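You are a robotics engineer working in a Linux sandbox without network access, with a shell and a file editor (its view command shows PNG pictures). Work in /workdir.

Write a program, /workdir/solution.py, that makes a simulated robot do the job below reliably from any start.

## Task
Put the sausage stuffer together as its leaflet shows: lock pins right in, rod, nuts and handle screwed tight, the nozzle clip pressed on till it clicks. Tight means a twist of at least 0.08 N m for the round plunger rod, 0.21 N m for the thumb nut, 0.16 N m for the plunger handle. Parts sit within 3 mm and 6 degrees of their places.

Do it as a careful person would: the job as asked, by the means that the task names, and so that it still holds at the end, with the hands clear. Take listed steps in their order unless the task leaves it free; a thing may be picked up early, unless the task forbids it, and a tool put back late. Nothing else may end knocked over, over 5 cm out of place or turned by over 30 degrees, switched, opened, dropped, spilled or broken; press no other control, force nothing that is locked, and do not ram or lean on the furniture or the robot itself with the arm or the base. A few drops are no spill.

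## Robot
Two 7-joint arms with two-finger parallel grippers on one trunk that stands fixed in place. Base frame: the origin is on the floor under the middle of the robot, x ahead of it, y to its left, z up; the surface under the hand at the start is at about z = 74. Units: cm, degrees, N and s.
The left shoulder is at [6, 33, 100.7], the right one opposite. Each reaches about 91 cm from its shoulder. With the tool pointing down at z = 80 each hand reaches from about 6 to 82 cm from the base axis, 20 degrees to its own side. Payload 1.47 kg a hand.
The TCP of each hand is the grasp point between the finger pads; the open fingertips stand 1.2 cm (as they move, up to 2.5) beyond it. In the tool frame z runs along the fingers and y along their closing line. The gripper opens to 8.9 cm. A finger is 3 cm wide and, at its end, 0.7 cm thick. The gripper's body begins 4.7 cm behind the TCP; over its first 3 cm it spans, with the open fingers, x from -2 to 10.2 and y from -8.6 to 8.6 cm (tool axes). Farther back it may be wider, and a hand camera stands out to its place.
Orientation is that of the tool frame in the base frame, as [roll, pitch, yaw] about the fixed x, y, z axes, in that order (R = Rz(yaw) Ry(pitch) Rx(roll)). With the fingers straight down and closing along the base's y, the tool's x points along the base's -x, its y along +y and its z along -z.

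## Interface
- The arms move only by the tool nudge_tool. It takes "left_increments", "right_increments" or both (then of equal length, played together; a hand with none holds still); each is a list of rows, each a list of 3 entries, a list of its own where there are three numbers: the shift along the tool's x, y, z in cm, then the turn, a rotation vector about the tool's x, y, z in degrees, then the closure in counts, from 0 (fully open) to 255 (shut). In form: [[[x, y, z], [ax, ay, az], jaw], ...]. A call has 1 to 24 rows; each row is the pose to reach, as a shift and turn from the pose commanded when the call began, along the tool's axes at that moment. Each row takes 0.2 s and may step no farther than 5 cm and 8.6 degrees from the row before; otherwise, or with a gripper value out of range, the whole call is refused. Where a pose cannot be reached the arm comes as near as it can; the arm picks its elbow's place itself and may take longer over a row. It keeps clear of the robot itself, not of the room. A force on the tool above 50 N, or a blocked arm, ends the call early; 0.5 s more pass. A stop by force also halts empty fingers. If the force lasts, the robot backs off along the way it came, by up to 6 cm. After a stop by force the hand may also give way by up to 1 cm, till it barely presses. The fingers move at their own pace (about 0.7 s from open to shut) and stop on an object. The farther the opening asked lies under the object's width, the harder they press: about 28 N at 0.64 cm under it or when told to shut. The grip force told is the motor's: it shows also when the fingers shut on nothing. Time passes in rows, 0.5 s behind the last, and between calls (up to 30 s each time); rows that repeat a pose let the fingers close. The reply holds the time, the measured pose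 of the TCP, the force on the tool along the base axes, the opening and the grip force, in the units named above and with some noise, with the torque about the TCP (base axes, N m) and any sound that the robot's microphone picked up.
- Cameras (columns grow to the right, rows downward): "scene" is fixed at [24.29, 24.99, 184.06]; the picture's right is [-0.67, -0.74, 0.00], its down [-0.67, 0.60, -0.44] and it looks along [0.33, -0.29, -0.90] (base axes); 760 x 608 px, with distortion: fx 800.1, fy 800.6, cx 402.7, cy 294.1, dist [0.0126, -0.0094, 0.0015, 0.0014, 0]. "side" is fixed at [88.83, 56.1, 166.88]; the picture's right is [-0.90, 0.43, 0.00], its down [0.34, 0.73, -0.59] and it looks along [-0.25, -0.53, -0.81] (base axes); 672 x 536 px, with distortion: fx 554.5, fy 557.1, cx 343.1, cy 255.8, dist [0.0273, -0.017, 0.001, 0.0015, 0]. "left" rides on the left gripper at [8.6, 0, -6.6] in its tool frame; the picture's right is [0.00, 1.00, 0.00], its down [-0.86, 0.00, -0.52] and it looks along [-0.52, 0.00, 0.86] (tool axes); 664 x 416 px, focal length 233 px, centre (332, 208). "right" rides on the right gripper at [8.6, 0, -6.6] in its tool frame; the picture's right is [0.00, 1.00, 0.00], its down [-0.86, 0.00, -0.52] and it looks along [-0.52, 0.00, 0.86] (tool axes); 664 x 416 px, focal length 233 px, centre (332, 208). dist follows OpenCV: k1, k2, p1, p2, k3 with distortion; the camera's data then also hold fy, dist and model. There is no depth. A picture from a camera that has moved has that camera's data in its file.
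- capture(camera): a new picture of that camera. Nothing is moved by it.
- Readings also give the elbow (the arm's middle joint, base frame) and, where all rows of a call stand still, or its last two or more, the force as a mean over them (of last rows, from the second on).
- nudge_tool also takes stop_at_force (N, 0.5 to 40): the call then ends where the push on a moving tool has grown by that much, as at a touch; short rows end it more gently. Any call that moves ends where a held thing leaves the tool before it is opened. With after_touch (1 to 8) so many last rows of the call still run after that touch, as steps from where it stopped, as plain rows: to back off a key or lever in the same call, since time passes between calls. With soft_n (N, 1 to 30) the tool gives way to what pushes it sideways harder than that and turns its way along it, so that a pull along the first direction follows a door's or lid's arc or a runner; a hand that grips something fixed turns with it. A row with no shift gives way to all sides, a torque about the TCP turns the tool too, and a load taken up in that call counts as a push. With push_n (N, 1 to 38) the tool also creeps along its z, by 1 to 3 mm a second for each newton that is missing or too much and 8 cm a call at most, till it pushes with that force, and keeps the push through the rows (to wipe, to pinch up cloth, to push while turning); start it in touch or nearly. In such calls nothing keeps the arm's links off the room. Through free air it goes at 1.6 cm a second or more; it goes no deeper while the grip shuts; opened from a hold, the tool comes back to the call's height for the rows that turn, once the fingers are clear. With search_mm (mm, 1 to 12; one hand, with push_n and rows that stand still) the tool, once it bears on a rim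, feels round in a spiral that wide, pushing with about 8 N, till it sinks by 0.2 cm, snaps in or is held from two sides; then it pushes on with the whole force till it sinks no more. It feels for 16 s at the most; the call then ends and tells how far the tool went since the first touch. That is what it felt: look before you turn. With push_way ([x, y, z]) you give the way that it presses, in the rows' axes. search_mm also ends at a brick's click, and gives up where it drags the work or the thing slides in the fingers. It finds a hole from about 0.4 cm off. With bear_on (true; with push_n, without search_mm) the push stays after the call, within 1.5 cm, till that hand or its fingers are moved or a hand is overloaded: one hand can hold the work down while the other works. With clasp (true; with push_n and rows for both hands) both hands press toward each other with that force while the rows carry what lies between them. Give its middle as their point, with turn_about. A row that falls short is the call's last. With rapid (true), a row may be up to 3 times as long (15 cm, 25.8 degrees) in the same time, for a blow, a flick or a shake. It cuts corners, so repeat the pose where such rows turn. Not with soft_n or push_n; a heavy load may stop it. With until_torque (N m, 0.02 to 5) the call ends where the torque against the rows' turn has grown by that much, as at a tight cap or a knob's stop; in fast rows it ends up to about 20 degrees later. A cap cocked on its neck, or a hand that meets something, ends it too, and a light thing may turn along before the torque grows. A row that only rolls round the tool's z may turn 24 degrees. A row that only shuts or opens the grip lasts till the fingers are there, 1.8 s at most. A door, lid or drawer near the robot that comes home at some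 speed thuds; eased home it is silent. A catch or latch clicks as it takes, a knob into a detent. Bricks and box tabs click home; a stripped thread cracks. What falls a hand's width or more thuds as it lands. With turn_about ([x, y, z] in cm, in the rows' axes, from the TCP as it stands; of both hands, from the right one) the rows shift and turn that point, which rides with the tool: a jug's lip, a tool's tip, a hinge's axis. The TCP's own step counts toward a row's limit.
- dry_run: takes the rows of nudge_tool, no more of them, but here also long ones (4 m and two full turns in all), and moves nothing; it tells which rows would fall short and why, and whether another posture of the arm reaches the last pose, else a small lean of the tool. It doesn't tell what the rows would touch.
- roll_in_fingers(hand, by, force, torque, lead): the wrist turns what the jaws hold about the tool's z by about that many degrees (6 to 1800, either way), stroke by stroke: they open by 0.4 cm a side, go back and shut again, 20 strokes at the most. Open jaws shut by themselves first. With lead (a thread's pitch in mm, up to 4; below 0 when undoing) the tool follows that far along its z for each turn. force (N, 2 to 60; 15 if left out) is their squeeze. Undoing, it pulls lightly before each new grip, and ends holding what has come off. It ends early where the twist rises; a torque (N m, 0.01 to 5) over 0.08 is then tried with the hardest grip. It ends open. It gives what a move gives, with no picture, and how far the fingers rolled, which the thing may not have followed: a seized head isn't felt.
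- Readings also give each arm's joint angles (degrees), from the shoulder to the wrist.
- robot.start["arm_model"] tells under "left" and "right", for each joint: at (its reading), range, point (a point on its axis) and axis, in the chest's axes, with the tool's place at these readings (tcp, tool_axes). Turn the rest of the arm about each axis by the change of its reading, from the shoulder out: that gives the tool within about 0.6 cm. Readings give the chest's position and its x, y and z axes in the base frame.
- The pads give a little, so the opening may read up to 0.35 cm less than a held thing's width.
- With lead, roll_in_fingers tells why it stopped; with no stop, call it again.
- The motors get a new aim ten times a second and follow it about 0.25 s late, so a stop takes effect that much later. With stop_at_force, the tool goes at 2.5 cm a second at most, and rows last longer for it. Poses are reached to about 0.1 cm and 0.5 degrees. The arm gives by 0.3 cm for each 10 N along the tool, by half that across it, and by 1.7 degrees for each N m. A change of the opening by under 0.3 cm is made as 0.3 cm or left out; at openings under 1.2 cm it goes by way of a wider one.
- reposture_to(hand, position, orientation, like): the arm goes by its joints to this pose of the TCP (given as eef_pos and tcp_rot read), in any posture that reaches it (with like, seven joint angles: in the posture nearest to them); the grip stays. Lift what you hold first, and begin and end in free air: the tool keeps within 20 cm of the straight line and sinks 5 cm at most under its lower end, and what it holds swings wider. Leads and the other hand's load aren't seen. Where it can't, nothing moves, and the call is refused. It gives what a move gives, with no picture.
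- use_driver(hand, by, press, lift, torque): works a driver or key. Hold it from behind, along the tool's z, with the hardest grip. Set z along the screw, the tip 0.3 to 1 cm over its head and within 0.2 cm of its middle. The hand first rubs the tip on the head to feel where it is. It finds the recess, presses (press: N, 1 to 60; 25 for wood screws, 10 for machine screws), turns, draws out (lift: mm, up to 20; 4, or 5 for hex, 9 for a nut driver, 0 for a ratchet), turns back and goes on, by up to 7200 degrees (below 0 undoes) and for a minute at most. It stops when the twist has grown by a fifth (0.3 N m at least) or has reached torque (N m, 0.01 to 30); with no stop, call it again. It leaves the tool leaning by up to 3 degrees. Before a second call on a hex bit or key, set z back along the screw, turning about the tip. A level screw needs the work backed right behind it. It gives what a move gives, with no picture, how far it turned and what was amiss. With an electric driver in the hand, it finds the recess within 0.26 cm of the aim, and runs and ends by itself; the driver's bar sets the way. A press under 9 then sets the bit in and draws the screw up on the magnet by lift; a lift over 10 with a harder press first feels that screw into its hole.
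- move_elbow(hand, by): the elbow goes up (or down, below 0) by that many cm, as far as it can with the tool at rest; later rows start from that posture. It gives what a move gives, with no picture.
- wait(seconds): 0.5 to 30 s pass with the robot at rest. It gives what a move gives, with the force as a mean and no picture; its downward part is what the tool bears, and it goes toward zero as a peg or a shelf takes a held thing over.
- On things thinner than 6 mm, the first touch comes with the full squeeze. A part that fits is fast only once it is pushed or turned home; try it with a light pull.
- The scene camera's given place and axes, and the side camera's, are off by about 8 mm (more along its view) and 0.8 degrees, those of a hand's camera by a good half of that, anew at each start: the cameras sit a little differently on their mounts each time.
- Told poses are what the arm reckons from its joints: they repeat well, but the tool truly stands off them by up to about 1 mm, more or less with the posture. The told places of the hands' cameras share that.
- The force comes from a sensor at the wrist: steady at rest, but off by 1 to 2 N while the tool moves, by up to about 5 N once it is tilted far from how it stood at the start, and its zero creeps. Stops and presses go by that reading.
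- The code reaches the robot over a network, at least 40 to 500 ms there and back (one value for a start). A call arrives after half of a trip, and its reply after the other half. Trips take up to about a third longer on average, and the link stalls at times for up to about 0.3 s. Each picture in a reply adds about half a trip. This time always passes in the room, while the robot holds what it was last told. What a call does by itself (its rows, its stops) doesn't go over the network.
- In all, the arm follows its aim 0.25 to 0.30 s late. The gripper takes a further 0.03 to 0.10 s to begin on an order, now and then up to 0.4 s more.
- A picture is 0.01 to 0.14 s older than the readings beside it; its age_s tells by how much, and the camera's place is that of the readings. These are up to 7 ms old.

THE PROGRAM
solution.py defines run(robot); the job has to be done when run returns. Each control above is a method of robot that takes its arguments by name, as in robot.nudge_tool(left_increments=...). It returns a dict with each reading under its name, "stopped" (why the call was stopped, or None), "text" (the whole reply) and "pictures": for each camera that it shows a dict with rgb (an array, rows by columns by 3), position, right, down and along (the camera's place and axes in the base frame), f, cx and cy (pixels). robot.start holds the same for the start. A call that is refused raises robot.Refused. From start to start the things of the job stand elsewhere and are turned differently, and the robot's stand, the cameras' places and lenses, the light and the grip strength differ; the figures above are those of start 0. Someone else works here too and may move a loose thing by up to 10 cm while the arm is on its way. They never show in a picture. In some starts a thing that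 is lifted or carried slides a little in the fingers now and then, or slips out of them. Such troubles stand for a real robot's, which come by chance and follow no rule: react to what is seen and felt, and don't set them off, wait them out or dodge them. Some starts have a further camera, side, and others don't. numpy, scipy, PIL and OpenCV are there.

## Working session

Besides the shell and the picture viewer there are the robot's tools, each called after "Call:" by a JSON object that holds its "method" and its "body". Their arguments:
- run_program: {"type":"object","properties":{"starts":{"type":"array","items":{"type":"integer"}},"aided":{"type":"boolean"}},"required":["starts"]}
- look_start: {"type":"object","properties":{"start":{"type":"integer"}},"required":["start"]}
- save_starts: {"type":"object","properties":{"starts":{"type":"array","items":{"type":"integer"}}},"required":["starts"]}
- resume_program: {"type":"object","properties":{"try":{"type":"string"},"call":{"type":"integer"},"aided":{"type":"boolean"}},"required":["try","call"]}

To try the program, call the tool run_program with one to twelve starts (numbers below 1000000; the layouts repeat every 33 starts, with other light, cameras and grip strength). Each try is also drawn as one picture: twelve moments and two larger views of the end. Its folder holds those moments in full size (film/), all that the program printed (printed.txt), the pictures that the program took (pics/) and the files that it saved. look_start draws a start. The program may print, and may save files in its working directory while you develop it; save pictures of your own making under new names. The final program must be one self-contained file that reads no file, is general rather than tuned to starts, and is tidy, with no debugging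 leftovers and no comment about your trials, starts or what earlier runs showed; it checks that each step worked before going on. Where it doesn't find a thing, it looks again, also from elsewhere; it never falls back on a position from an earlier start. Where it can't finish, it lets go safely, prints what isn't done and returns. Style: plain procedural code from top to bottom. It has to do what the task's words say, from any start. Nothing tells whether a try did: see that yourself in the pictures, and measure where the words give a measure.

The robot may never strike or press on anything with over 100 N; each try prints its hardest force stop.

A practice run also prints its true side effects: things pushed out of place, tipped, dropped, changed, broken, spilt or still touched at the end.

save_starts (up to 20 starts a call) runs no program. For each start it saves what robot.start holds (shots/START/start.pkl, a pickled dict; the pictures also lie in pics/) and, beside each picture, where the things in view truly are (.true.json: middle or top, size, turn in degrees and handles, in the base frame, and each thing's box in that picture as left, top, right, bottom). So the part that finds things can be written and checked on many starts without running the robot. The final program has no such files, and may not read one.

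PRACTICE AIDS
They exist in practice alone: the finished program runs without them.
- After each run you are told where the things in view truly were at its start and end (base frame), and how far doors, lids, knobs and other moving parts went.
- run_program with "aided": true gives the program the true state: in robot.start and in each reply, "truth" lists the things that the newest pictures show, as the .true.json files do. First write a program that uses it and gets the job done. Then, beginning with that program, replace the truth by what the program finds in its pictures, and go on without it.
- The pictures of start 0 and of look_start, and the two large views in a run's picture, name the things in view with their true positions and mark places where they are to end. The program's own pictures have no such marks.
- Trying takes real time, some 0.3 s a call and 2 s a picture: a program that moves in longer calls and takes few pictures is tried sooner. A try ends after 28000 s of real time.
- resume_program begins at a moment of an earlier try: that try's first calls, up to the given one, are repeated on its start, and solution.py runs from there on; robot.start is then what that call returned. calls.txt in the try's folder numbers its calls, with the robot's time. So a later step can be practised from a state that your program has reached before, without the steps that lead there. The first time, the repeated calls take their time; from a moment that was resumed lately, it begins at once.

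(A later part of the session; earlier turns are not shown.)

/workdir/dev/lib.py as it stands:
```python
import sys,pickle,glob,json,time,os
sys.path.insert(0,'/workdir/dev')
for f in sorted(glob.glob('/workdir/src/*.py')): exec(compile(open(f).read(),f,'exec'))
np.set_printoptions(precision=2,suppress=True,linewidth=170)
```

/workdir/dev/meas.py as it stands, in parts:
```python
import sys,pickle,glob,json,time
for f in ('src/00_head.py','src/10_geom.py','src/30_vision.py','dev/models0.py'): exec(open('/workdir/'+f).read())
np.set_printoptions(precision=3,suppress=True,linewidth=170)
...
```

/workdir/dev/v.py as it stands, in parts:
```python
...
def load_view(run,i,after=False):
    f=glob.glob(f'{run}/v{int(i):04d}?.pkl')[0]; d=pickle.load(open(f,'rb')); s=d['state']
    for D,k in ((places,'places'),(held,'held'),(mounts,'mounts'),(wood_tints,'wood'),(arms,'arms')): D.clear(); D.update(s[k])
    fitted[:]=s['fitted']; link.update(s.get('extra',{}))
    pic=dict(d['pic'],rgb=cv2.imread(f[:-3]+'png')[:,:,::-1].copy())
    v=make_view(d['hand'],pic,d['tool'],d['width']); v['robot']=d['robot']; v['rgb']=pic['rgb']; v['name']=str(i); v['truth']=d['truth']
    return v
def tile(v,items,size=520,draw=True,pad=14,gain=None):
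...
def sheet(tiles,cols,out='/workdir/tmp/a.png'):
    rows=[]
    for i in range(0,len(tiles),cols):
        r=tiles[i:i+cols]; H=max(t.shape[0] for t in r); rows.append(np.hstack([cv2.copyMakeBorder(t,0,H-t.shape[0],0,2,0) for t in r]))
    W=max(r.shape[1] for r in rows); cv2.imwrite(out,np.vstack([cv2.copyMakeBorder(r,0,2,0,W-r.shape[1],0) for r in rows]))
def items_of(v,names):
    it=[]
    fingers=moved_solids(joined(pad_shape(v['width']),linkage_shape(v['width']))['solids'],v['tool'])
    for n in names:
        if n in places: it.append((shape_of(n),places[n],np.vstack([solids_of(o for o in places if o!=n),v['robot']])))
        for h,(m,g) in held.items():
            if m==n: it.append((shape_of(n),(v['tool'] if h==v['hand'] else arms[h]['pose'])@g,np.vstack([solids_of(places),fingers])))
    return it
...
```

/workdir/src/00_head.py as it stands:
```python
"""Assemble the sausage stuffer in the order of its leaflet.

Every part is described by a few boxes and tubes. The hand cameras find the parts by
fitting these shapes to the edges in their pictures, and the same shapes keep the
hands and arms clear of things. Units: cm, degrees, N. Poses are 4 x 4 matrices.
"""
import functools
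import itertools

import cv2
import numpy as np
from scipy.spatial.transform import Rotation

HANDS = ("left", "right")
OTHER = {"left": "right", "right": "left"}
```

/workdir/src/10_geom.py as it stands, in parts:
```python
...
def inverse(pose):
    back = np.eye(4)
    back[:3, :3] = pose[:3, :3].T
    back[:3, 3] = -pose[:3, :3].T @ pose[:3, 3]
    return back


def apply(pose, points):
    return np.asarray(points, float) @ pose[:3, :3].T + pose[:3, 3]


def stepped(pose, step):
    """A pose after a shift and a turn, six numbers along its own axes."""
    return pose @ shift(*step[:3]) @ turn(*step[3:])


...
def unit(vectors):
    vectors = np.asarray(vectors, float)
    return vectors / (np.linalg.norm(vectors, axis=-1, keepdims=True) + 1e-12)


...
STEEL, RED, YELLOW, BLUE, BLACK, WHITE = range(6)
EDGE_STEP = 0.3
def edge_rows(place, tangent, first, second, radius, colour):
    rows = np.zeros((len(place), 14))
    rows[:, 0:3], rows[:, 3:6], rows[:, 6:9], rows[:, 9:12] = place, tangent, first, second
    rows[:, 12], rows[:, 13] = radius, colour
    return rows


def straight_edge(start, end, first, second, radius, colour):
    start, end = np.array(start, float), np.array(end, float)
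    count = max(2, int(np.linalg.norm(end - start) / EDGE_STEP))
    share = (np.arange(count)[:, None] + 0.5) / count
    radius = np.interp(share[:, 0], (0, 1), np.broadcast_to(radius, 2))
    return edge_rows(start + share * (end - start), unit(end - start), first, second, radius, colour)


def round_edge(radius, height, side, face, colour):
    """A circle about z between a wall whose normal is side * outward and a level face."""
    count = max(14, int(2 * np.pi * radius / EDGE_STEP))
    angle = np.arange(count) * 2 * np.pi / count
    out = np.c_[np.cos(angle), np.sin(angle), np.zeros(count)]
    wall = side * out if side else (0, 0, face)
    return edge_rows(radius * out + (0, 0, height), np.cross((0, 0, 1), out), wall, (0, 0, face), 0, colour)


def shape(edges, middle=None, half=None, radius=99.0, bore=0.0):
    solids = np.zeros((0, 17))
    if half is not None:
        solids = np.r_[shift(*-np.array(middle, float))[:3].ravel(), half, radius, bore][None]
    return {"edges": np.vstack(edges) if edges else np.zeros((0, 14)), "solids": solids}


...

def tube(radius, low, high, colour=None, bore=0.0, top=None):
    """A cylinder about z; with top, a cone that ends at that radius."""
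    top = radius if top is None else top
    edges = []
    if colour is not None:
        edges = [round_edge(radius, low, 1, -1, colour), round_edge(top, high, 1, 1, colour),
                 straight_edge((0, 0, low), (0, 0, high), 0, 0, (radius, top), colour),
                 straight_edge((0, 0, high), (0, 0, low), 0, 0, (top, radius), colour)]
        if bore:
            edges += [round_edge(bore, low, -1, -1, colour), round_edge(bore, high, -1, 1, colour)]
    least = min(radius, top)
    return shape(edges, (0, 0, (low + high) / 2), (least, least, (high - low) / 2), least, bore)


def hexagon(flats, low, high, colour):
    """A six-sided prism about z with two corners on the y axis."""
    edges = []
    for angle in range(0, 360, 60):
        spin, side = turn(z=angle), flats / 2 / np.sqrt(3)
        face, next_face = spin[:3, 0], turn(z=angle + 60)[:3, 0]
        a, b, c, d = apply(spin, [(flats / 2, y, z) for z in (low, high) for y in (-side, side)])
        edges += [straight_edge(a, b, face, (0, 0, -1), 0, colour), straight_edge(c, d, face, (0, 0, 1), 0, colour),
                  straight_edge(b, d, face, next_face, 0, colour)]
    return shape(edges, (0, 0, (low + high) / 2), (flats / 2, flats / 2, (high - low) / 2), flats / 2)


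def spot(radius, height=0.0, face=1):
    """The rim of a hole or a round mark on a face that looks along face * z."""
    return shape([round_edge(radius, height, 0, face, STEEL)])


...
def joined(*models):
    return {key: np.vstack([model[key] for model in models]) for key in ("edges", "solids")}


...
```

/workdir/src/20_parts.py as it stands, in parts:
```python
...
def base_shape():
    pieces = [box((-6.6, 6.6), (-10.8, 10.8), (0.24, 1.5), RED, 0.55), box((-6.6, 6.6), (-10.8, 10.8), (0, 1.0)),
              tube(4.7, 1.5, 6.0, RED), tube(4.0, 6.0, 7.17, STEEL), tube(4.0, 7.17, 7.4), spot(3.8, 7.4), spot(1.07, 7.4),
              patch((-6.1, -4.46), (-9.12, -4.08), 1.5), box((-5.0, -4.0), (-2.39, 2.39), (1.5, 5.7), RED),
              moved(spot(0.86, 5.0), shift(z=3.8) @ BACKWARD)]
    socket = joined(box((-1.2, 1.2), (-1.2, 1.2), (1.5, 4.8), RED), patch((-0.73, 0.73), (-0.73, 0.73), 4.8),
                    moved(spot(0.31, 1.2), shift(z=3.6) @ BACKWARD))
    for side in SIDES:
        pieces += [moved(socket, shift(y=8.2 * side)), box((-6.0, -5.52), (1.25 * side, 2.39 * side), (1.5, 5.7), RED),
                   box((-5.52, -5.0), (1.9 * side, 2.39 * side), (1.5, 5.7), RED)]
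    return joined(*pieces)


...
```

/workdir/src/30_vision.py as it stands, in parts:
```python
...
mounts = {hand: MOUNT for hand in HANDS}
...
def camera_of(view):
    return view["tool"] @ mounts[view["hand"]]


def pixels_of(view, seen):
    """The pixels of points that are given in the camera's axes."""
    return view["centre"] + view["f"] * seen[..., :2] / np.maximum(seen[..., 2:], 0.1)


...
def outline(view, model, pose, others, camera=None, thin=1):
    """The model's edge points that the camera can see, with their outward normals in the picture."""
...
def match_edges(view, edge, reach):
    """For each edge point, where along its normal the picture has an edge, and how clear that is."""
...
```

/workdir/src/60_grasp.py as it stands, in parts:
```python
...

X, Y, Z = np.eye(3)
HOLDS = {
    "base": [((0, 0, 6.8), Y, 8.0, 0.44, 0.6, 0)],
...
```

View /workdir/tmp/b.png

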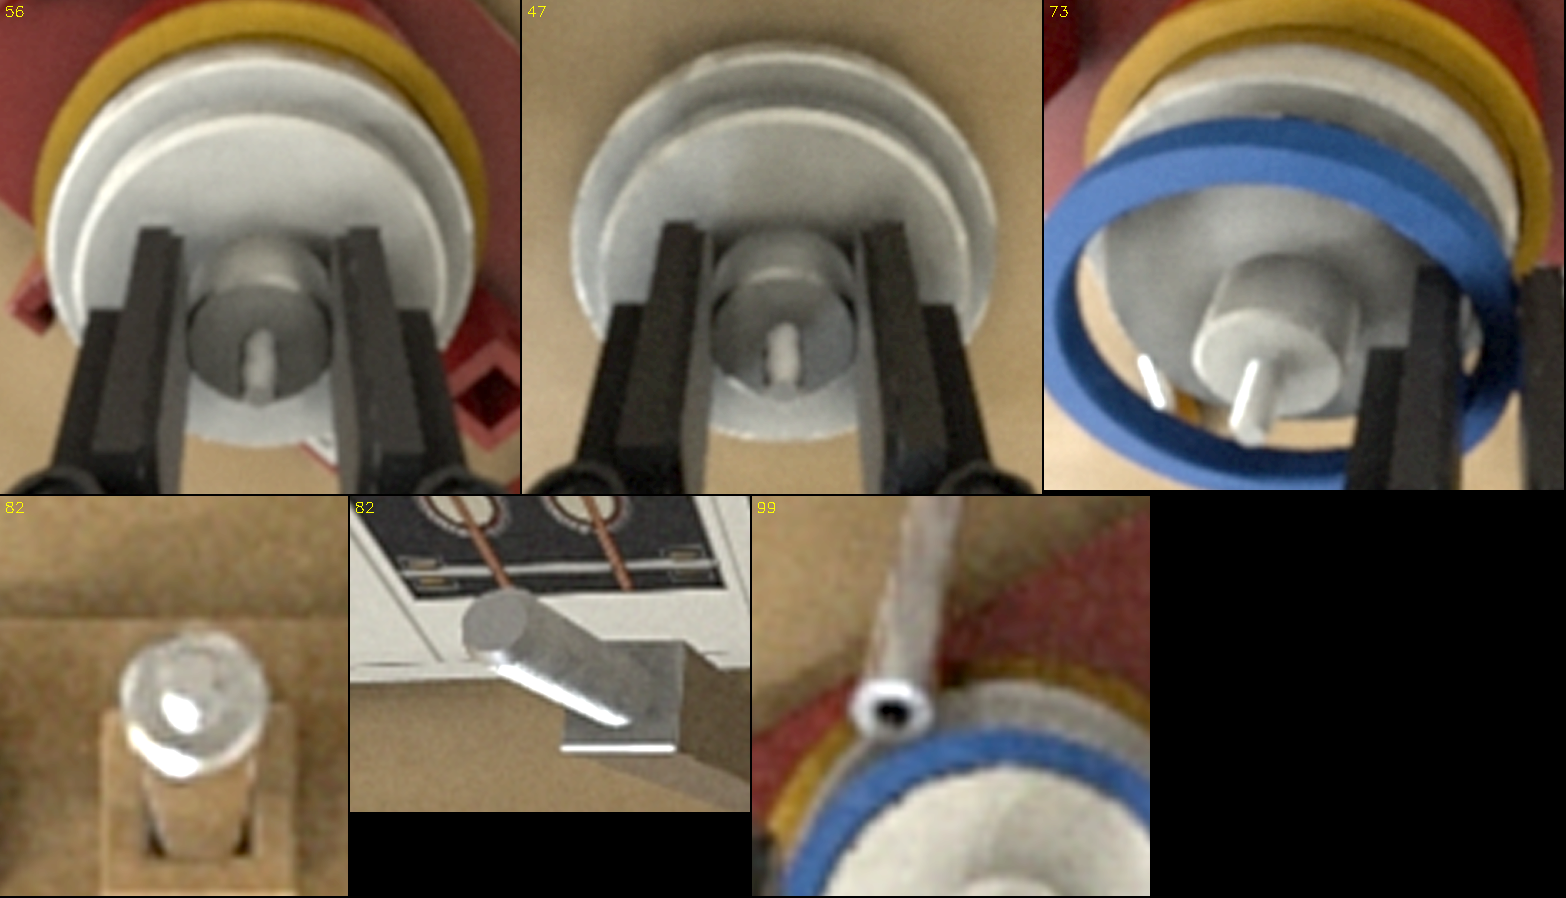

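View /workdir/tmp/a.png

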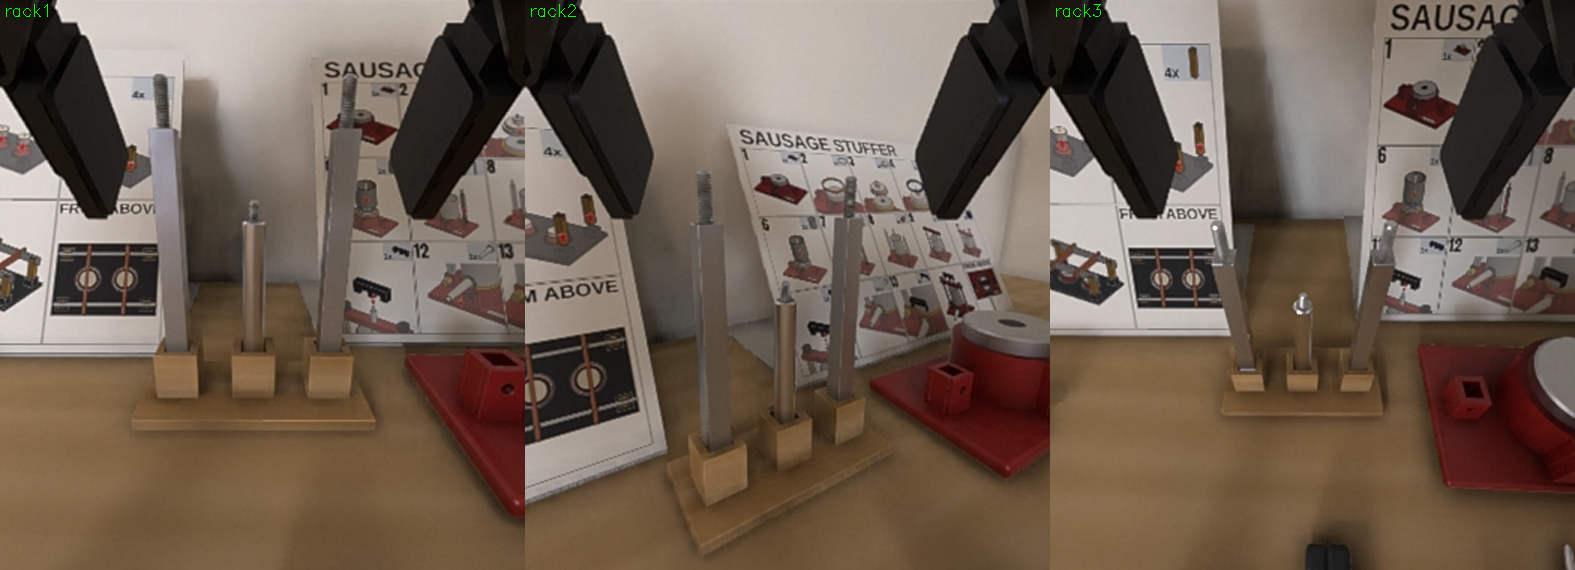

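```bash
cd /workdir; python3 - <<'EOF'
s=open('src/10_geom.py').read()
a=s.index('def round_edge'); b=s.index('def shape(')
s=s[:a]+'''def round_edge(radius, height, first, second, colour):
    """A circle about z between two faces whose normals rise from the outward direction by these angles."""
    count = max(14, int(2 * np.pi * radius / EDGE_STEP))
    angle = np.arange(count) * 2 * np.pi / count
    out = np.c_[np.cos(angle), np.sin(angle), np.zeros(count)]
    normals = [np.cos(rise) * out + np.sin(rise) * Z for rise in np.radians([first, second])]
    return edge_rows(radius * out + height * Z, np.cross(Z, out), *normals, 0, colour)


'''+s[b:]
a=s.index('def tube('); b=s.index('def hexagon')
s=s[:a]+'''def tube(radius, low, high, colour=None, bore=0.0, top=None, chamfer=0.0):
    """A cylinder about z; with top, a cone that ends at that radius."""
    top, neck = radius if top is None else top, high - chamfer
    edges = []
    if colour is not None:
        edges = [round_edge(radius, low, 0, -90, colour), round_edge(top, neck, 0, 45 if chamfer else 90, colour),
                 straight_edge(low * Z, neck * Z, 0, 0, (radius, top), colour), straight_edge(neck * Z, low * Z, 0, 0, (top, radius), colour)]
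        edges += [round_edge(top - chamfer, high, 45, 90, colour)] if chamfer else []
        edges += [round_edge(bore, low, 180, -90, colour), round_edge(bore, high, 180, 90, colour)] if bore else []
    least = min(radius, top)
    body = shape(edges, (low + neck) / 2 * Z, (least, least, (neck - low) / 2), least, bore)
    return joined(body, tube(top - chamfer, neck - chamfer, high, bore=bore)) if chamfer else body


'''+s[b:]
s=s.replace('round_edge(radius, height, 0, face, STEEL)','round_edge(radius, height, 90 * face, 90 * face, STEEL)')
open('src/10_geom.py','w').write(s)
s=open('src/00_head.py').read()
s+='X, Y, Z = np.eye(3)\n'
open('src/00_head.py','w').write(s)
s=open('src/60_grasp.py').read().replace('X, Y, Z = np.eye(3)\n','')
open('src/60_grasp.py','w').write(s)
s=open('src/20_parts.py').read().replace('tube(4.0, 6.0, 7.17, STEEL), tube(4.0, 7.17, 7.4), spot(3.8, 7.4), spot(1.07, 7.4)','tube(4.0, 6.0, 7.4, STEEL, chamfer=0.21), spot(1.07, 7.4)')
open('src/20_parts.py','w').write(s)
EOF
cat > dev/dims.py <<'EOF'
# fit shape dimensions on logged views: each view gets its own free pose of the part
__name__='x'; exec(open('/workdir/dev/v.py').read())
def dimfit(build,dims,cases,spread=(.2,.2,.15,.5,.5,.5),dsp=0.15,reaches=(6,5,4,3,3,2,2,2),fixed=(),show=True,cols=4,size=380):
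    """cases: (view, pose, blind solids)"""
    keys=[k for k in dims if k not in fixed]; nk=len(keys); n=nk+6*len(cases); x=np.zeros(n)
    sp=np.r_[np.full(nk,dsp),np.tile(spread,len(cases))]+1e-5
    dd=lambda x:{**dims,**{k:dims[k]+x[i] for i,k in enumerate(keys)}}
    for reach in reaches:
        m=build(dd(x)); ds={}
        for i in range(nk):
            for eps in (1e-4,-1e-4):
                y=x.copy(); y[i]+=eps; m2=build(dd(y))
                if m2['edges'].shape==m['edges'].shape: ds[i]=(m2['edges']-m['edges'])/eps; break
        J=[];R=[];W=[];E=m['edges']
        for ci,(v,P0,blind) in enumerate(cases):
            o=nk+6*ci; P=stepped(P0,x[o:o+6]); C=v['cam']; e=outline(v,m,P,blind,C)
            if len(e['points'])<4: continue
            idx=np.array([np.argmin(abs(np.linalg.norm(E[:,:3]-p,axis=1)-E[:,12])+abs(((p-E[:,:3])*E[:,3:6]).sum(1))) for p in e['points']])
            miss,cl=match_edges(v,e,reach); j=np.zeros((len(miss),n))
            f=lambda P,pts:((pixels_of(v,apply(inverse(C)@P,pts))-e['pixels'])*e['normals']).sum(1)/1e-3
            for k in range(6): y=x[o:o+6].copy(); y[k]+=1e-3; j[:,o+k]=f(stepped(P0,y),e['points'])
            off=unit(e['points']-E[idx,:3])
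            for i,dE in ds.items(): j[:,i]=f(P,e['points']+1e-3*(dE[idx,:3]+dE[idx,12:13]*off))
            J.append(j);R.append(miss);W.append(cl**2)
        J=np.vstack(J);R=np.hstack(R);W=np.hstack(W);st=np.zeros(n)
        for sc in np.linspace(reach,max(.5,reach/5),5):
            t=W/(1+((R-J@st)/sc)**2)**2; st=np.linalg.solve((J.T*t)@J+np.diag(sp**-2),J.T@(t*R)-x/sp**2)
        x+=st
    res=R-J@st; print('inl',round(np.mean((abs(res)<1)&(W>.06)),3),{k:round(float(v),3) for k,v in dd(x).items()})
    print('pose offsets mean',x[nk:].reshape(-1,6).mean(0),'sd',x[nk:].reshape(-1,6).std(0))
    if show:
        T=[]
        for ci,(v,P0,blind) in enumerate(cases[:12]):
            mounts[v['hand']]=inverse(v['tool'])@v['cam']; T.append(tile(v,[(build(dd(x)),stepped(P0,x[nk+6*ci:][:6]),blind)],size))
        sheet(T,cols)
    return dd(x)
def case(run,i,name,pose=None):
    v=load_view(glob.glob(f'/workdir/runs/{run}*')[0],i); v['cam']=camera_of(v)
    (m,P,o),=items_of(v,[name]); return v,(P if pose is None else pose),o
EOF
cat > tmp/t7.py <<'EOF'
exec(open('/workdir/dev/dims.py').read())
def build(d): return joined(tube(3.97,0,d['z1'],WHITE,chamfer=d['c1']),tube(d['r2'],d['z1'],d['z2'],WHITE,chamfer=d['c2']),tube(1.2,d['z2'],d['z3'],WHITE,chamfer=d['c3']),tube(d['rs'],d['z3'],4.6,STEEL,chamfer=d['c4']))
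C=[case('006',42,'piston'),case('006',47,'piston'),case('006',54,'piston'),case('006',56,'piston'),case('006',59,'piston'),case('007',71,'piston'),case('007',73,'piston'),case('006',72,'piston')]
dimfit(build,dict(z1=1.0,c1=.2,r2=3.28,z2=2.0,c2=.2,z3=3.4,c3=.12,rs=.27,c4=.15),C)
EOF
python3 tmp/t7.py
```

```text
inl 0.783 {'z1': 0.97, 'c1': -0.001, 'r2': 3.252, 'z2': 1.885, 'c2': -0.001, 'z3': 3.286, 'c3': 0.013, 'rs': 0.199, 'c4': 0.002}
pose offsets mean [-0.05  0.06 -0.07  0.03 -0.04 -0.  ] sd [0.09 0.04 0.06 0.08 0.09 0.  ]
```

View /workdir/tmp/a.png

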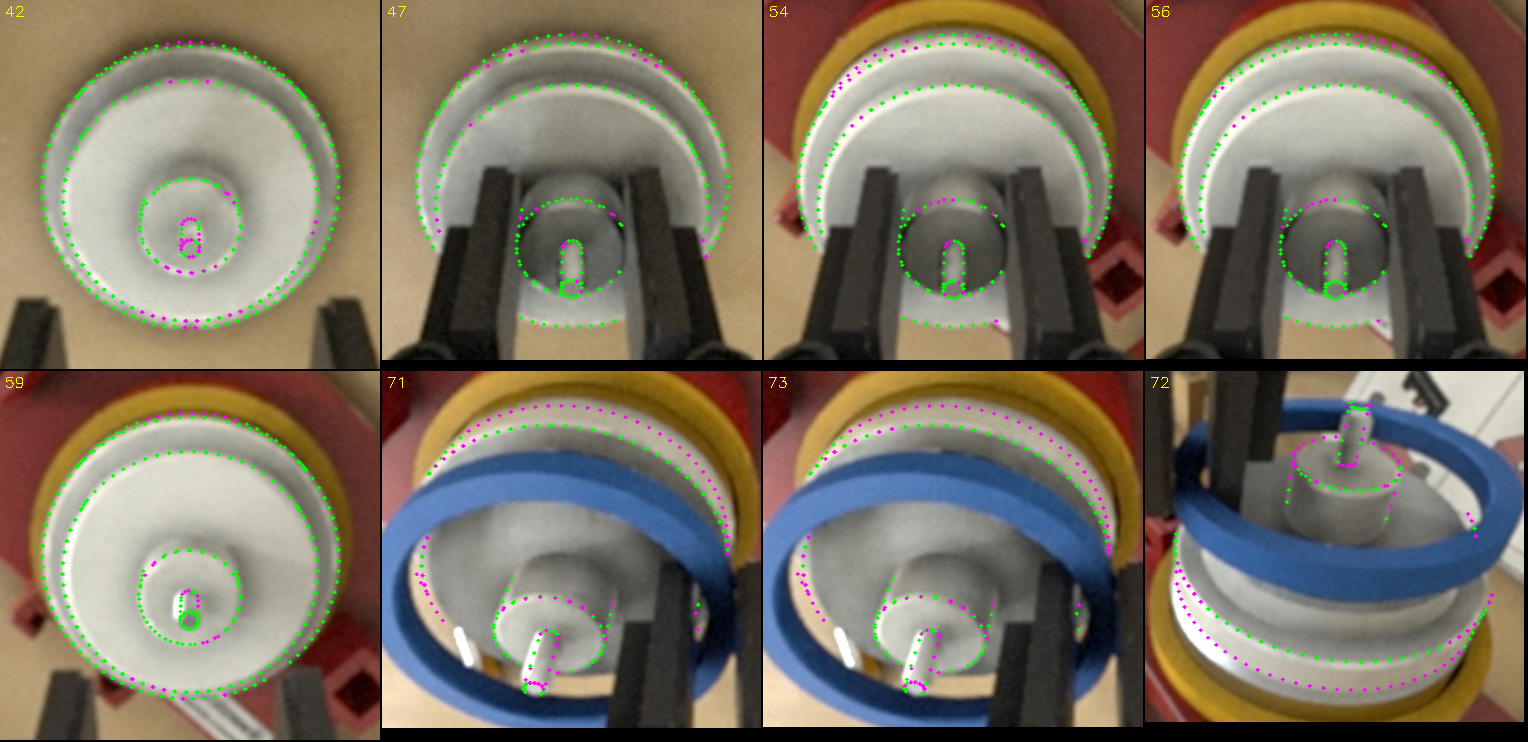

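```bash
cd /workdir; ls; wc -l src/*.py dev/*.py; cat src/00_head.py src/10_geom.py src/20_parts.py
```

```text
dev
pics
runs
shots
solution.py
src
start0
tmp
   16 src/00_head.py
  218 src/10_geom.py
   74 src/20_parts.py
  131 src/25_arm.py
  152 src/30_vision.py
  179 src/40_motion.py
  103 src/50_sight.py
  144 src/60_grasp.py
   71 src/70_handling.py
    6 dev/a.py
   14 dev/b.py
   18 dev/build.py
   10 dev/c.py
   25 dev/col.py
   33 dev/common.py
   39 dev/dims.py
   23 dev/e.py
   25 dev/exp1.py
   67 dev/hooks.py
   14 dev/k.py
    4 dev/lib.py
   19 dev/m.py
   90 dev/meas.py
   10 dev/meas1.py
   36 dev/meas2.py
   74 dev/models0.py
    7 dev/tr.py
   22 dev/truthpose.py
   42 dev/v.py
   54 dev/x0.py
 1720 total
"""Assemble the sausage stuffer in the order of its leaflet.

Every part is described by a few boxes and tubes. The hand cameras find the parts by
fitting these shapes to the edges in their pictures, and the same shapes keep the
hands and arms clear of things. Units: cm, degrees, N. Poses are 4 x 4 matrices.
"""
import functools
import itertools

import cv2
import numpy as np
from scipy.spatial.transform import Rotation

HANDS = ("left", "right")
OTHER = {"left": "right", "right": "left"}
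X, Y, Z = np.eye(3)


# ---------------------------------------------------------------- poses

def shift(x=0.0, y=0.0, z=0.0):
    pose = np.eye(4)
    pose[:3, 3] = x, y, z
    return pose


def turn(x=0.0, y=0.0, z=0.0):
    """The pose that turns by a rotation vector."""
    pose = np.eye(4)
    angle = np.sqrt(x * x + y * y + z * z)
    if angle > 1e-9:
        cross = np.array([[0, -z, y], [z, 0, -x], [-y, x, 0]]) / angle
        angle = np.radians(angle)
        pose[:3, :3] += np.sin(angle) * cross + (1 - np.cos(angle)) * cross @ cross
    return pose


def inverse(pose):
    back = np.eye(4)
    back[:3, :3] = pose[:3, :3].T
    back[:3, 3] = -pose[:3, :3].T @ pose[:3, 3]
    return back


def apply(pose, points):
    return np.asarray(points, float) @ pose[:3, :3].T + pose[:3, 3]


def stepped(pose, step):
    """A pose after a shift and a turn, six numbers along its own axes."""
    return pose @ shift(*step[:3]) @ turn(*step[3:])


def step_between(start, end):
    change = inverse(start) @ end
    return np.r_[change[:3, 3], Rotation.from_matrix(change[:3, :3]).as_rotvec(degrees=True)]


def unit(vectors):
    vectors = np.asarray(vectors, float)
    return vectors / (np.linalg.norm(vectors, axis=-1, keepdims=True) + 1e-12)


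def aimed(place, z, x):
    """The pose at a place whose z axis is given and whose x axis is as near to x as can be."""
    pose = shift(*place)
    y = unit(np.cross(z, x))
    pose[:3, :3] = np.c_[np.cross(y, unit(z)), y, unit(z)]
    return pose


def heading(vector):
    return np.degrees(np.arctan2(vector[1], vector[0]))


def wrapped(angle, period=360.0):
    return (angle + period / 2) % period - period / 2


def ramp(values, zero, one):
    return np.clip((values - zero) / (one - zero), 0, 1)


def angle_between(one, two):
    return np.degrees(np.arccos(np.clip(unit(one) @ unit(two), -1, 1)))


# ---------------------------------------------------------------- shapes
# A shape holds points on its edges and the solids it is made of. An edge point is a row of
# place, tangent, the normals of its two faces, the radius of its rounding, and its colour.
# A solid is a row of its inverse pose, half sizes, outer radius and bore radius.

STEEL, RED, YELLOW, BLUE, BLACK, WHITE = range(6)
EDGE_STEP = 0.3


def edge_rows(place, tangent, first, second, radius, colour):
    rows = np.zeros((len(place), 14))
    rows[:, 0:3], rows[:, 3:6], rows[:, 6:9], rows[:, 9:12] = place, tangent, first, second
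    rows[:, 12], rows[:, 13] = radius, colour
    return rows


def straight_edge(start, end, first, second, radius, colour):
    start, end = np.array(start, float), np.array(end, float)
    count = max(2, int(np.linalg.norm(end - start) / EDGE_STEP))
    share = (np.arange(count)[:, None] + 0.5) / count
    radius = np.interp(share[:, 0], (0, 1), np.broadcast_to(radius, 2))
    return edge_rows(start + share * (end - start), unit(end - start), first, second, radius, colour)


def round_edge(radius, height, first, second, colour):
    """A circle about z between two faces whose normals rise from the outward direction by these angles."""
    count = max(14, int(2 * np.pi * radius / EDGE_STEP))
    angle = np.arange(count) * 2 * np.pi / count
    out = np.c_[np.cos(angle), np.sin(angle), np.zeros(count)]
    normals = [np.cos(rise) * out + np.sin(rise) * Z for rise in np.radians([first, second])]
    return edge_rows(radius * out + height * Z, np.cross(Z, out), *normals, 0, colour)


def shape(edges, middle=None, half=None, radius=99.0, bore=0.0):
    solids = np.zeros((0, 17))
    if half is not None:
        solids = np.r_[shift(*-np.array(middle, float))[:3].ravel(), half, radius, bore][None]
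    return {"edges": np.vstack(edges) if edges else np.zeros((0, 14)), "solids": solids}


def box(xs, ys, zs, colour=None, bevel=0.0):
    """A box between these limits. Without a colour it only takes up room."""
    limits = np.sort(np.array([xs, ys, zs], float))
    middle, half = limits.mean(1), np.diff(limits)[:, 0] / 2
    edges = []
    for along, one, two in itertools.product(range(3) if colour is not None else (), (-1, 1), (-1, 1)):
        axes = np.roll(np.eye(3), -along, 0) * [[1], [one], [two]]
        corner, reach = middle + (axes[1] + axes[2]) * (half - bevel), axes[0] * (half - bevel)
        edges.append(straight_edge(corner - reach, corner + reach, axes[1], axes[2], bevel, colour))
    return shape(edges, middle, half - 0.3 * bevel)


def tube(radius, low, high, colour=None, bore=0.0, top=None, chamfer=0.0):
    """A cylinder about z; with top, a cone that ends at that radius."""
    top, neck = radius if top is None else top, high - chamfer
    edges = []
    if colour is not None:
        edges = [round_edge(radius, low, 0, -90, colour), round_edge(top, neck, 0, 45 if chamfer else 90, colour),
                 straight_edge(low * Z, neck * Z, 0, 0, (radius, top), colour), straight_edge(neck * Z, low * Z, 0, 0, (top, radius), colour)]
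        edges += [round_edge(top - chamfer, high, 45, 90, colour)] if chamfer else []
        edges += [round_edge(bore, low, 180, -90, colour), round_edge(bore, high, 180, 90, colour)] if bore else []
    least = min(radius, top)
    body = shape(edges, (low + neck) / 2 * Z, (least, least, (neck - low) / 2), least, bore)
    return joined(body, tube(top - chamfer, neck - chamfer, high, bore=bore)) if chamfer else body


def hexagon(flats, low, high, colour):
    """A six-sided prism about z with two corners on the y axis."""
    edges = []
    for angle in range(0, 360, 60):
        spin, side = turn(z=angle), flats / 2 / np.sqrt(3)
        face, next_face = spin[:3, 0], turn(z=angle + 60)[:3, 0]
        a, b, c, d = apply(spin, [(flats / 2, y, z) for z in (low, high) for y in (-side, side)])
        edges += [straight_edge(a, b, face, (0, 0, -1), 0, colour), straight_edge(c, d, face, (0, 0, 1), 0, colour),
                  straight_edge(b, d, face, next_face, 0, colour)]
    return shape(edges, (0, 0, (low + high) / 2), (flats / 2, flats / 2, (high - low) / 2), flats / 2)


def spot(radius, height=0.0, face=1):
    """The rim of a hole or a round mark on a face that looks along face * z."""
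    return shape([round_edge(radius, height, 90 * face, 90 * face, STEEL)])


def patch(xs, ys, height):
    """The rim of a square hole or a label on a face that looks along z."""
    corners = [(xs[i], ys[j], height) for i, j in ((0, 0), (1, 0), (1, 1), (0, 1))]
    return shape([straight_edge(corners[k - 1], corners[k], (0, 0, 1), (0, 0, 1), 0, STEEL) for k in range(4)])


def moved_solids(solids, pose):
    solids = solids.copy()
    solids[:, :12] = (solids[:, :12].reshape(-1, 3, 4) @ inverse(pose)).reshape(-1, 12)
    return solids


def moved(model, pose):
    edges = model["edges"].copy()
    edges[:, :12] = (edges[:, :12].reshape(-1, 4, 3) @ pose[:3, :3].T).reshape(-1, 12)
    edges[:, :3] += pose[:3, 3]
    return {"edges": edges, "solids": moved_solids(model["solids"], pose)}


def joined(*models):
    return {key: np.vstack([model[key] for model in models]) for key in ("edges", "solids")}


def into_solids(solids, points):
    frames = solids[:, :12].reshape(-1, 3, 4)
    return frames[:, :, :3] @ np.asarray(points, float).T + frames[:, :, 3:]


def distances(solids, points):
    """How far each solid is from each point; below zero where the point is inside."""
    local = into_solids(solids, points)
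    radial = np.hypot(local[:, 0], local[:, 1])
    x, y, z = (np.abs(local) - solids[:, 12:15, None]).transpose(1, 0, 2)
    is_tube, bore = solids[:, 15, None] < 99, np.where(solids[:, 16, None] > 0, solids[:, 16, None], -99)
    x, y = np.where(is_tube, np.maximum(radial - solids[:, 15, None], bore - radial), x), np.where(is_tube, -99, y)
    return np.sqrt(np.maximum(x, 0) ** 2 + np.maximum(y, 0) ** 2 + np.maximum(z, 0) ** 2) + np.minimum(np.maximum(np.maximum(x, y), z), 0)


def gap(solids, balls):
    """The least room, up to 4 cm, between the solids and balls given as rows of centre and radius."""
    middle = balls[:, :3].mean(0)
    size = (np.linalg.norm(balls[:, :3] - middle, axis=1) + balls[:, 3]).max()
    near = solids[distances(solids, [middle])[:, 0] < size + 4]
    return (distances(near, balls[:, :3]) - balls[:, 3]).min(initial=4.0)


def hidden(solids, eye, points, margin=0.04, beyond=1.0):
    """Which sight lines from the eye to the points pass through a solid."""
    if not len(solids) or not len(points):
        return np.zeros(len(points), bool)
    start = into_solids(solids, [eye])
    way = into_solids(solids, points) - start + 1e-9
    half = solids[:, 12:15, None] - margin
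    one, two = (-half - start) / way, (half - start) / way
    enter = np.maximum(np.minimum(one, two).max(1), 0)
    leave = np.minimum(np.maximum(one, two).min(1), beyond)
    flat = way[:, 0] ** 2 + way[:, 1] ** 2
    middle = -(start[:, 0] * way[:, 0] + start[:, 1] * way[:, 1]) / flat
    miss = start[:, 0] ** 2 + start[:, 1] ** 2 - middle ** 2 * flat
    outer = np.sqrt(np.maximum((solids[:, 15, None] - margin) ** 2 - miss, 0) / flat)
    inner = np.sqrt(np.maximum((solids[:, 16, None] + margin) ** 2 - miss, 0) / flat)
    enter, leave = np.maximum(enter, middle - outer), np.minimum(leave, middle + outer)
    in_bore = (solids[:, 16, None] > 0) & (enter > middle - inner) & (leave < middle + inner)
    return ((enter < leave) & ~in_bore).any(0)


# ---------------------------------------------------------------- the kit
# Each part's axes lie as the base's do once it is fitted: z up, x away from the nozzle.

BENCH = 74.0
FORWARD, BACKWARD = turn(y=90), turn(y=-90)
SIDES = (1, -1)


def both_sides(model):
    return joined(model, moved(model, turn(z=180)))


def base_shape():
    pieces = [box((-6.6, 6.6), (-10.8, 10.8), (0.24, 1.5), RED, 0.55), box((-6.6, 6.6), (-10.8, 10.8), (0, 1.0)),
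              tube(4.7, 1.5, 6.0, RED), tube(4.0, 6.0, 7.4, STEEL, chamfer=0.21), spot(1.07, 7.4),
              patch((-6.1, -4.46), (-9.12, -4.08), 1.5), box((-5.0, -4.0), (-2.39, 2.39), (1.5, 5.7), RED),
              moved(spot(0.86, 5.0), shift(z=3.8) @ BACKWARD)]
    socket = joined(box((-1.2, 1.2), (-1.2, 1.2), (1.5, 4.8), RED), patch((-0.73, 0.73), (-0.73, 0.73), 4.8),
                    moved(spot(0.31, 1.2), shift(z=3.6) @ BACKWARD))
    for side in SIDES:
        pieces += [moved(socket, shift(y=8.2 * side)), box((-6.0, -5.52), (1.25 * side, 2.39 * side), (1.5, 5.7), RED),
                   box((-5.52, -5.0), (1.9 * side, 2.39 * side), (1.5, 5.7), RED)]
    return joined(*pieces)


def rack_shape():
    cup = joined(box((-1.37, 1.37), (-1.37, 1.37), (0.8, 4.0), STEEL), patch((-0.84, 0.84), (-0.84, 0.84), 4.0))
    return joined(box((-3.44, 3.44), (-7.45, 7.45), (0, 0.8), STEEL), *(moved(cup, shift(y=y)) for y in (-5, 0, 5)))


SHAPES = {
    "base": base_shape(),
    "gasket": tube(4.72, 0, 0.58, YELLOW, bore=4.09),
    "piston": joined(tube(3.98, 0, 0.82, WHITE), tube(3.28, 0.82, 1.8, WHITE), tube(1.2, 1.8, 3.27, WHITE), tube(0.25, 3.27, 4.6, STEEL)),
    "seal": tube(4.0, 0, 0.78, BLUE, bore=3.33),
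    "rod": joined(tube(0.7, 0, 11.4, STEEL), tube(0.25, 11.4, 12.7, STEEL)),
    "barrel": tube(4.35, 0, 10.0, STEEL, bore=4.07),
    "post": joined(box((-0.7, 0.7), (-0.7, 0.7), (0, 16.45), STEEL), tube(0.37, 16.45, 19.05, STEEL)),
    "pin": moved(joined(hexagon(1.63, 0, 2.0, YELLOW), tube(0.2, 2.0, 5.0, STEEL)), FORWARD),
    "crossbar": joined(box((-1.6, 1.6), (-9.8, 9.8), (0, 1.38), RED, 0.06), spot(0.8, 1.38),
                       both_sides(moved(spot(0.5, 1.38), shift(y=8.2)))),
    "nut": joined(tube(1.47, 0.55, 1.77, BLACK), tube(0.94, 0, 0.55, BLACK), spot(0.41, 1.77), spot(0.41, 0, -1)),
    "handle": joined(box((-1.02, 1.02), (-4.75, 4.75), (1.42, 3.14), BLACK, 0.4), tube(1.08, 0, 1.42, BLACK), spot(0.31, 0, -1),
                     both_sides(box((-1.0, 1.0), (2.93, 4.75), (0, 1.42), BLACK, 0.48))),
    "nozzle": moved(joined(tube(1.8, 0, 0.42, WHITE), tube(1.18, 0.42, 9.22, WHITE, top=0.835), spot(0.65, 9.22)), BACKWARD),
    "clip": joined(box((-0.6, 0.6), (-2.95, 2.95), (0, 1.4), BLACK, 0.1), both_sides(box((-0.7, 0.7), (2.45, 2.95), (-1.37, 0), BLACK, 0.1))),
    "rack": rack_shape(),
    "leaflet": joined(moved(box((0, 0.4), (-21, 21), (0, 30), WHITE), turn(y=25)), box((6, 20), (-21, 21), (0, 13))),
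    "rails": both_sides(box((1.3, 2.1), (-11.0, 11.0), (0, 1.2))),
    "cradle": joined(box((-7.7, 0.3), (-2.0, 2.0), (0, 0.6)), *(box((x - 0.4, x + 0.4), (-1.8, 1.8), (0, 2.6)) for x in (-1.1, -6.9))),
}

SEATS = {
    "gasket": shift(z=6.0), "piston": shift(z=7.4), "seal": shift(z=8.22), "rod": shift(z=10.67), "barrel": shift(z=6.58),
    "post 1": shift(0, 8.2, 1.5), "post 2": shift(0, -8.2, 1.5), "pin 1": shift(-3.2, 8.2, 3.6), "pin 2": shift(-3.2, -8.2, 3.6),
    "crossbar": shift(z=17.95), "nut 1": shift(0, 8.2, 19.33), "nut 2": shift(0, -8.2, 19.33), "handle": shift(z=22.07),
    "nozzle": shift(-5.05, 0, 3.8), "clip": shift(-5.35, 0, 5.7),
}

ROUND = [turn(z=angle) for angle in range(0, 360, 15)]
TWO_WAYS = [np.eye(4), turn(z=180)]
SYMMETRIES = {"gasket": ROUND, "piston": ROUND, "seal": ROUND, "rod": ROUND, "barrel": ROUND, "nut": ROUND, "base": ROUND,
              "post": TWO_WAYS, "crossbar": TWO_WAYS, "handle": TWO_WAYS, "clip": TWO_WAYS,
              "pin": [turn(x=angle) for angle in range(0, 360, 60)], "nozzle": [turn(x=angle) for angle in range(0, 360, 30)]}


def kind_of(name):
    return name.split()[0]


def shape_of(name):
    return SHAPES[kind_of(name)]
```

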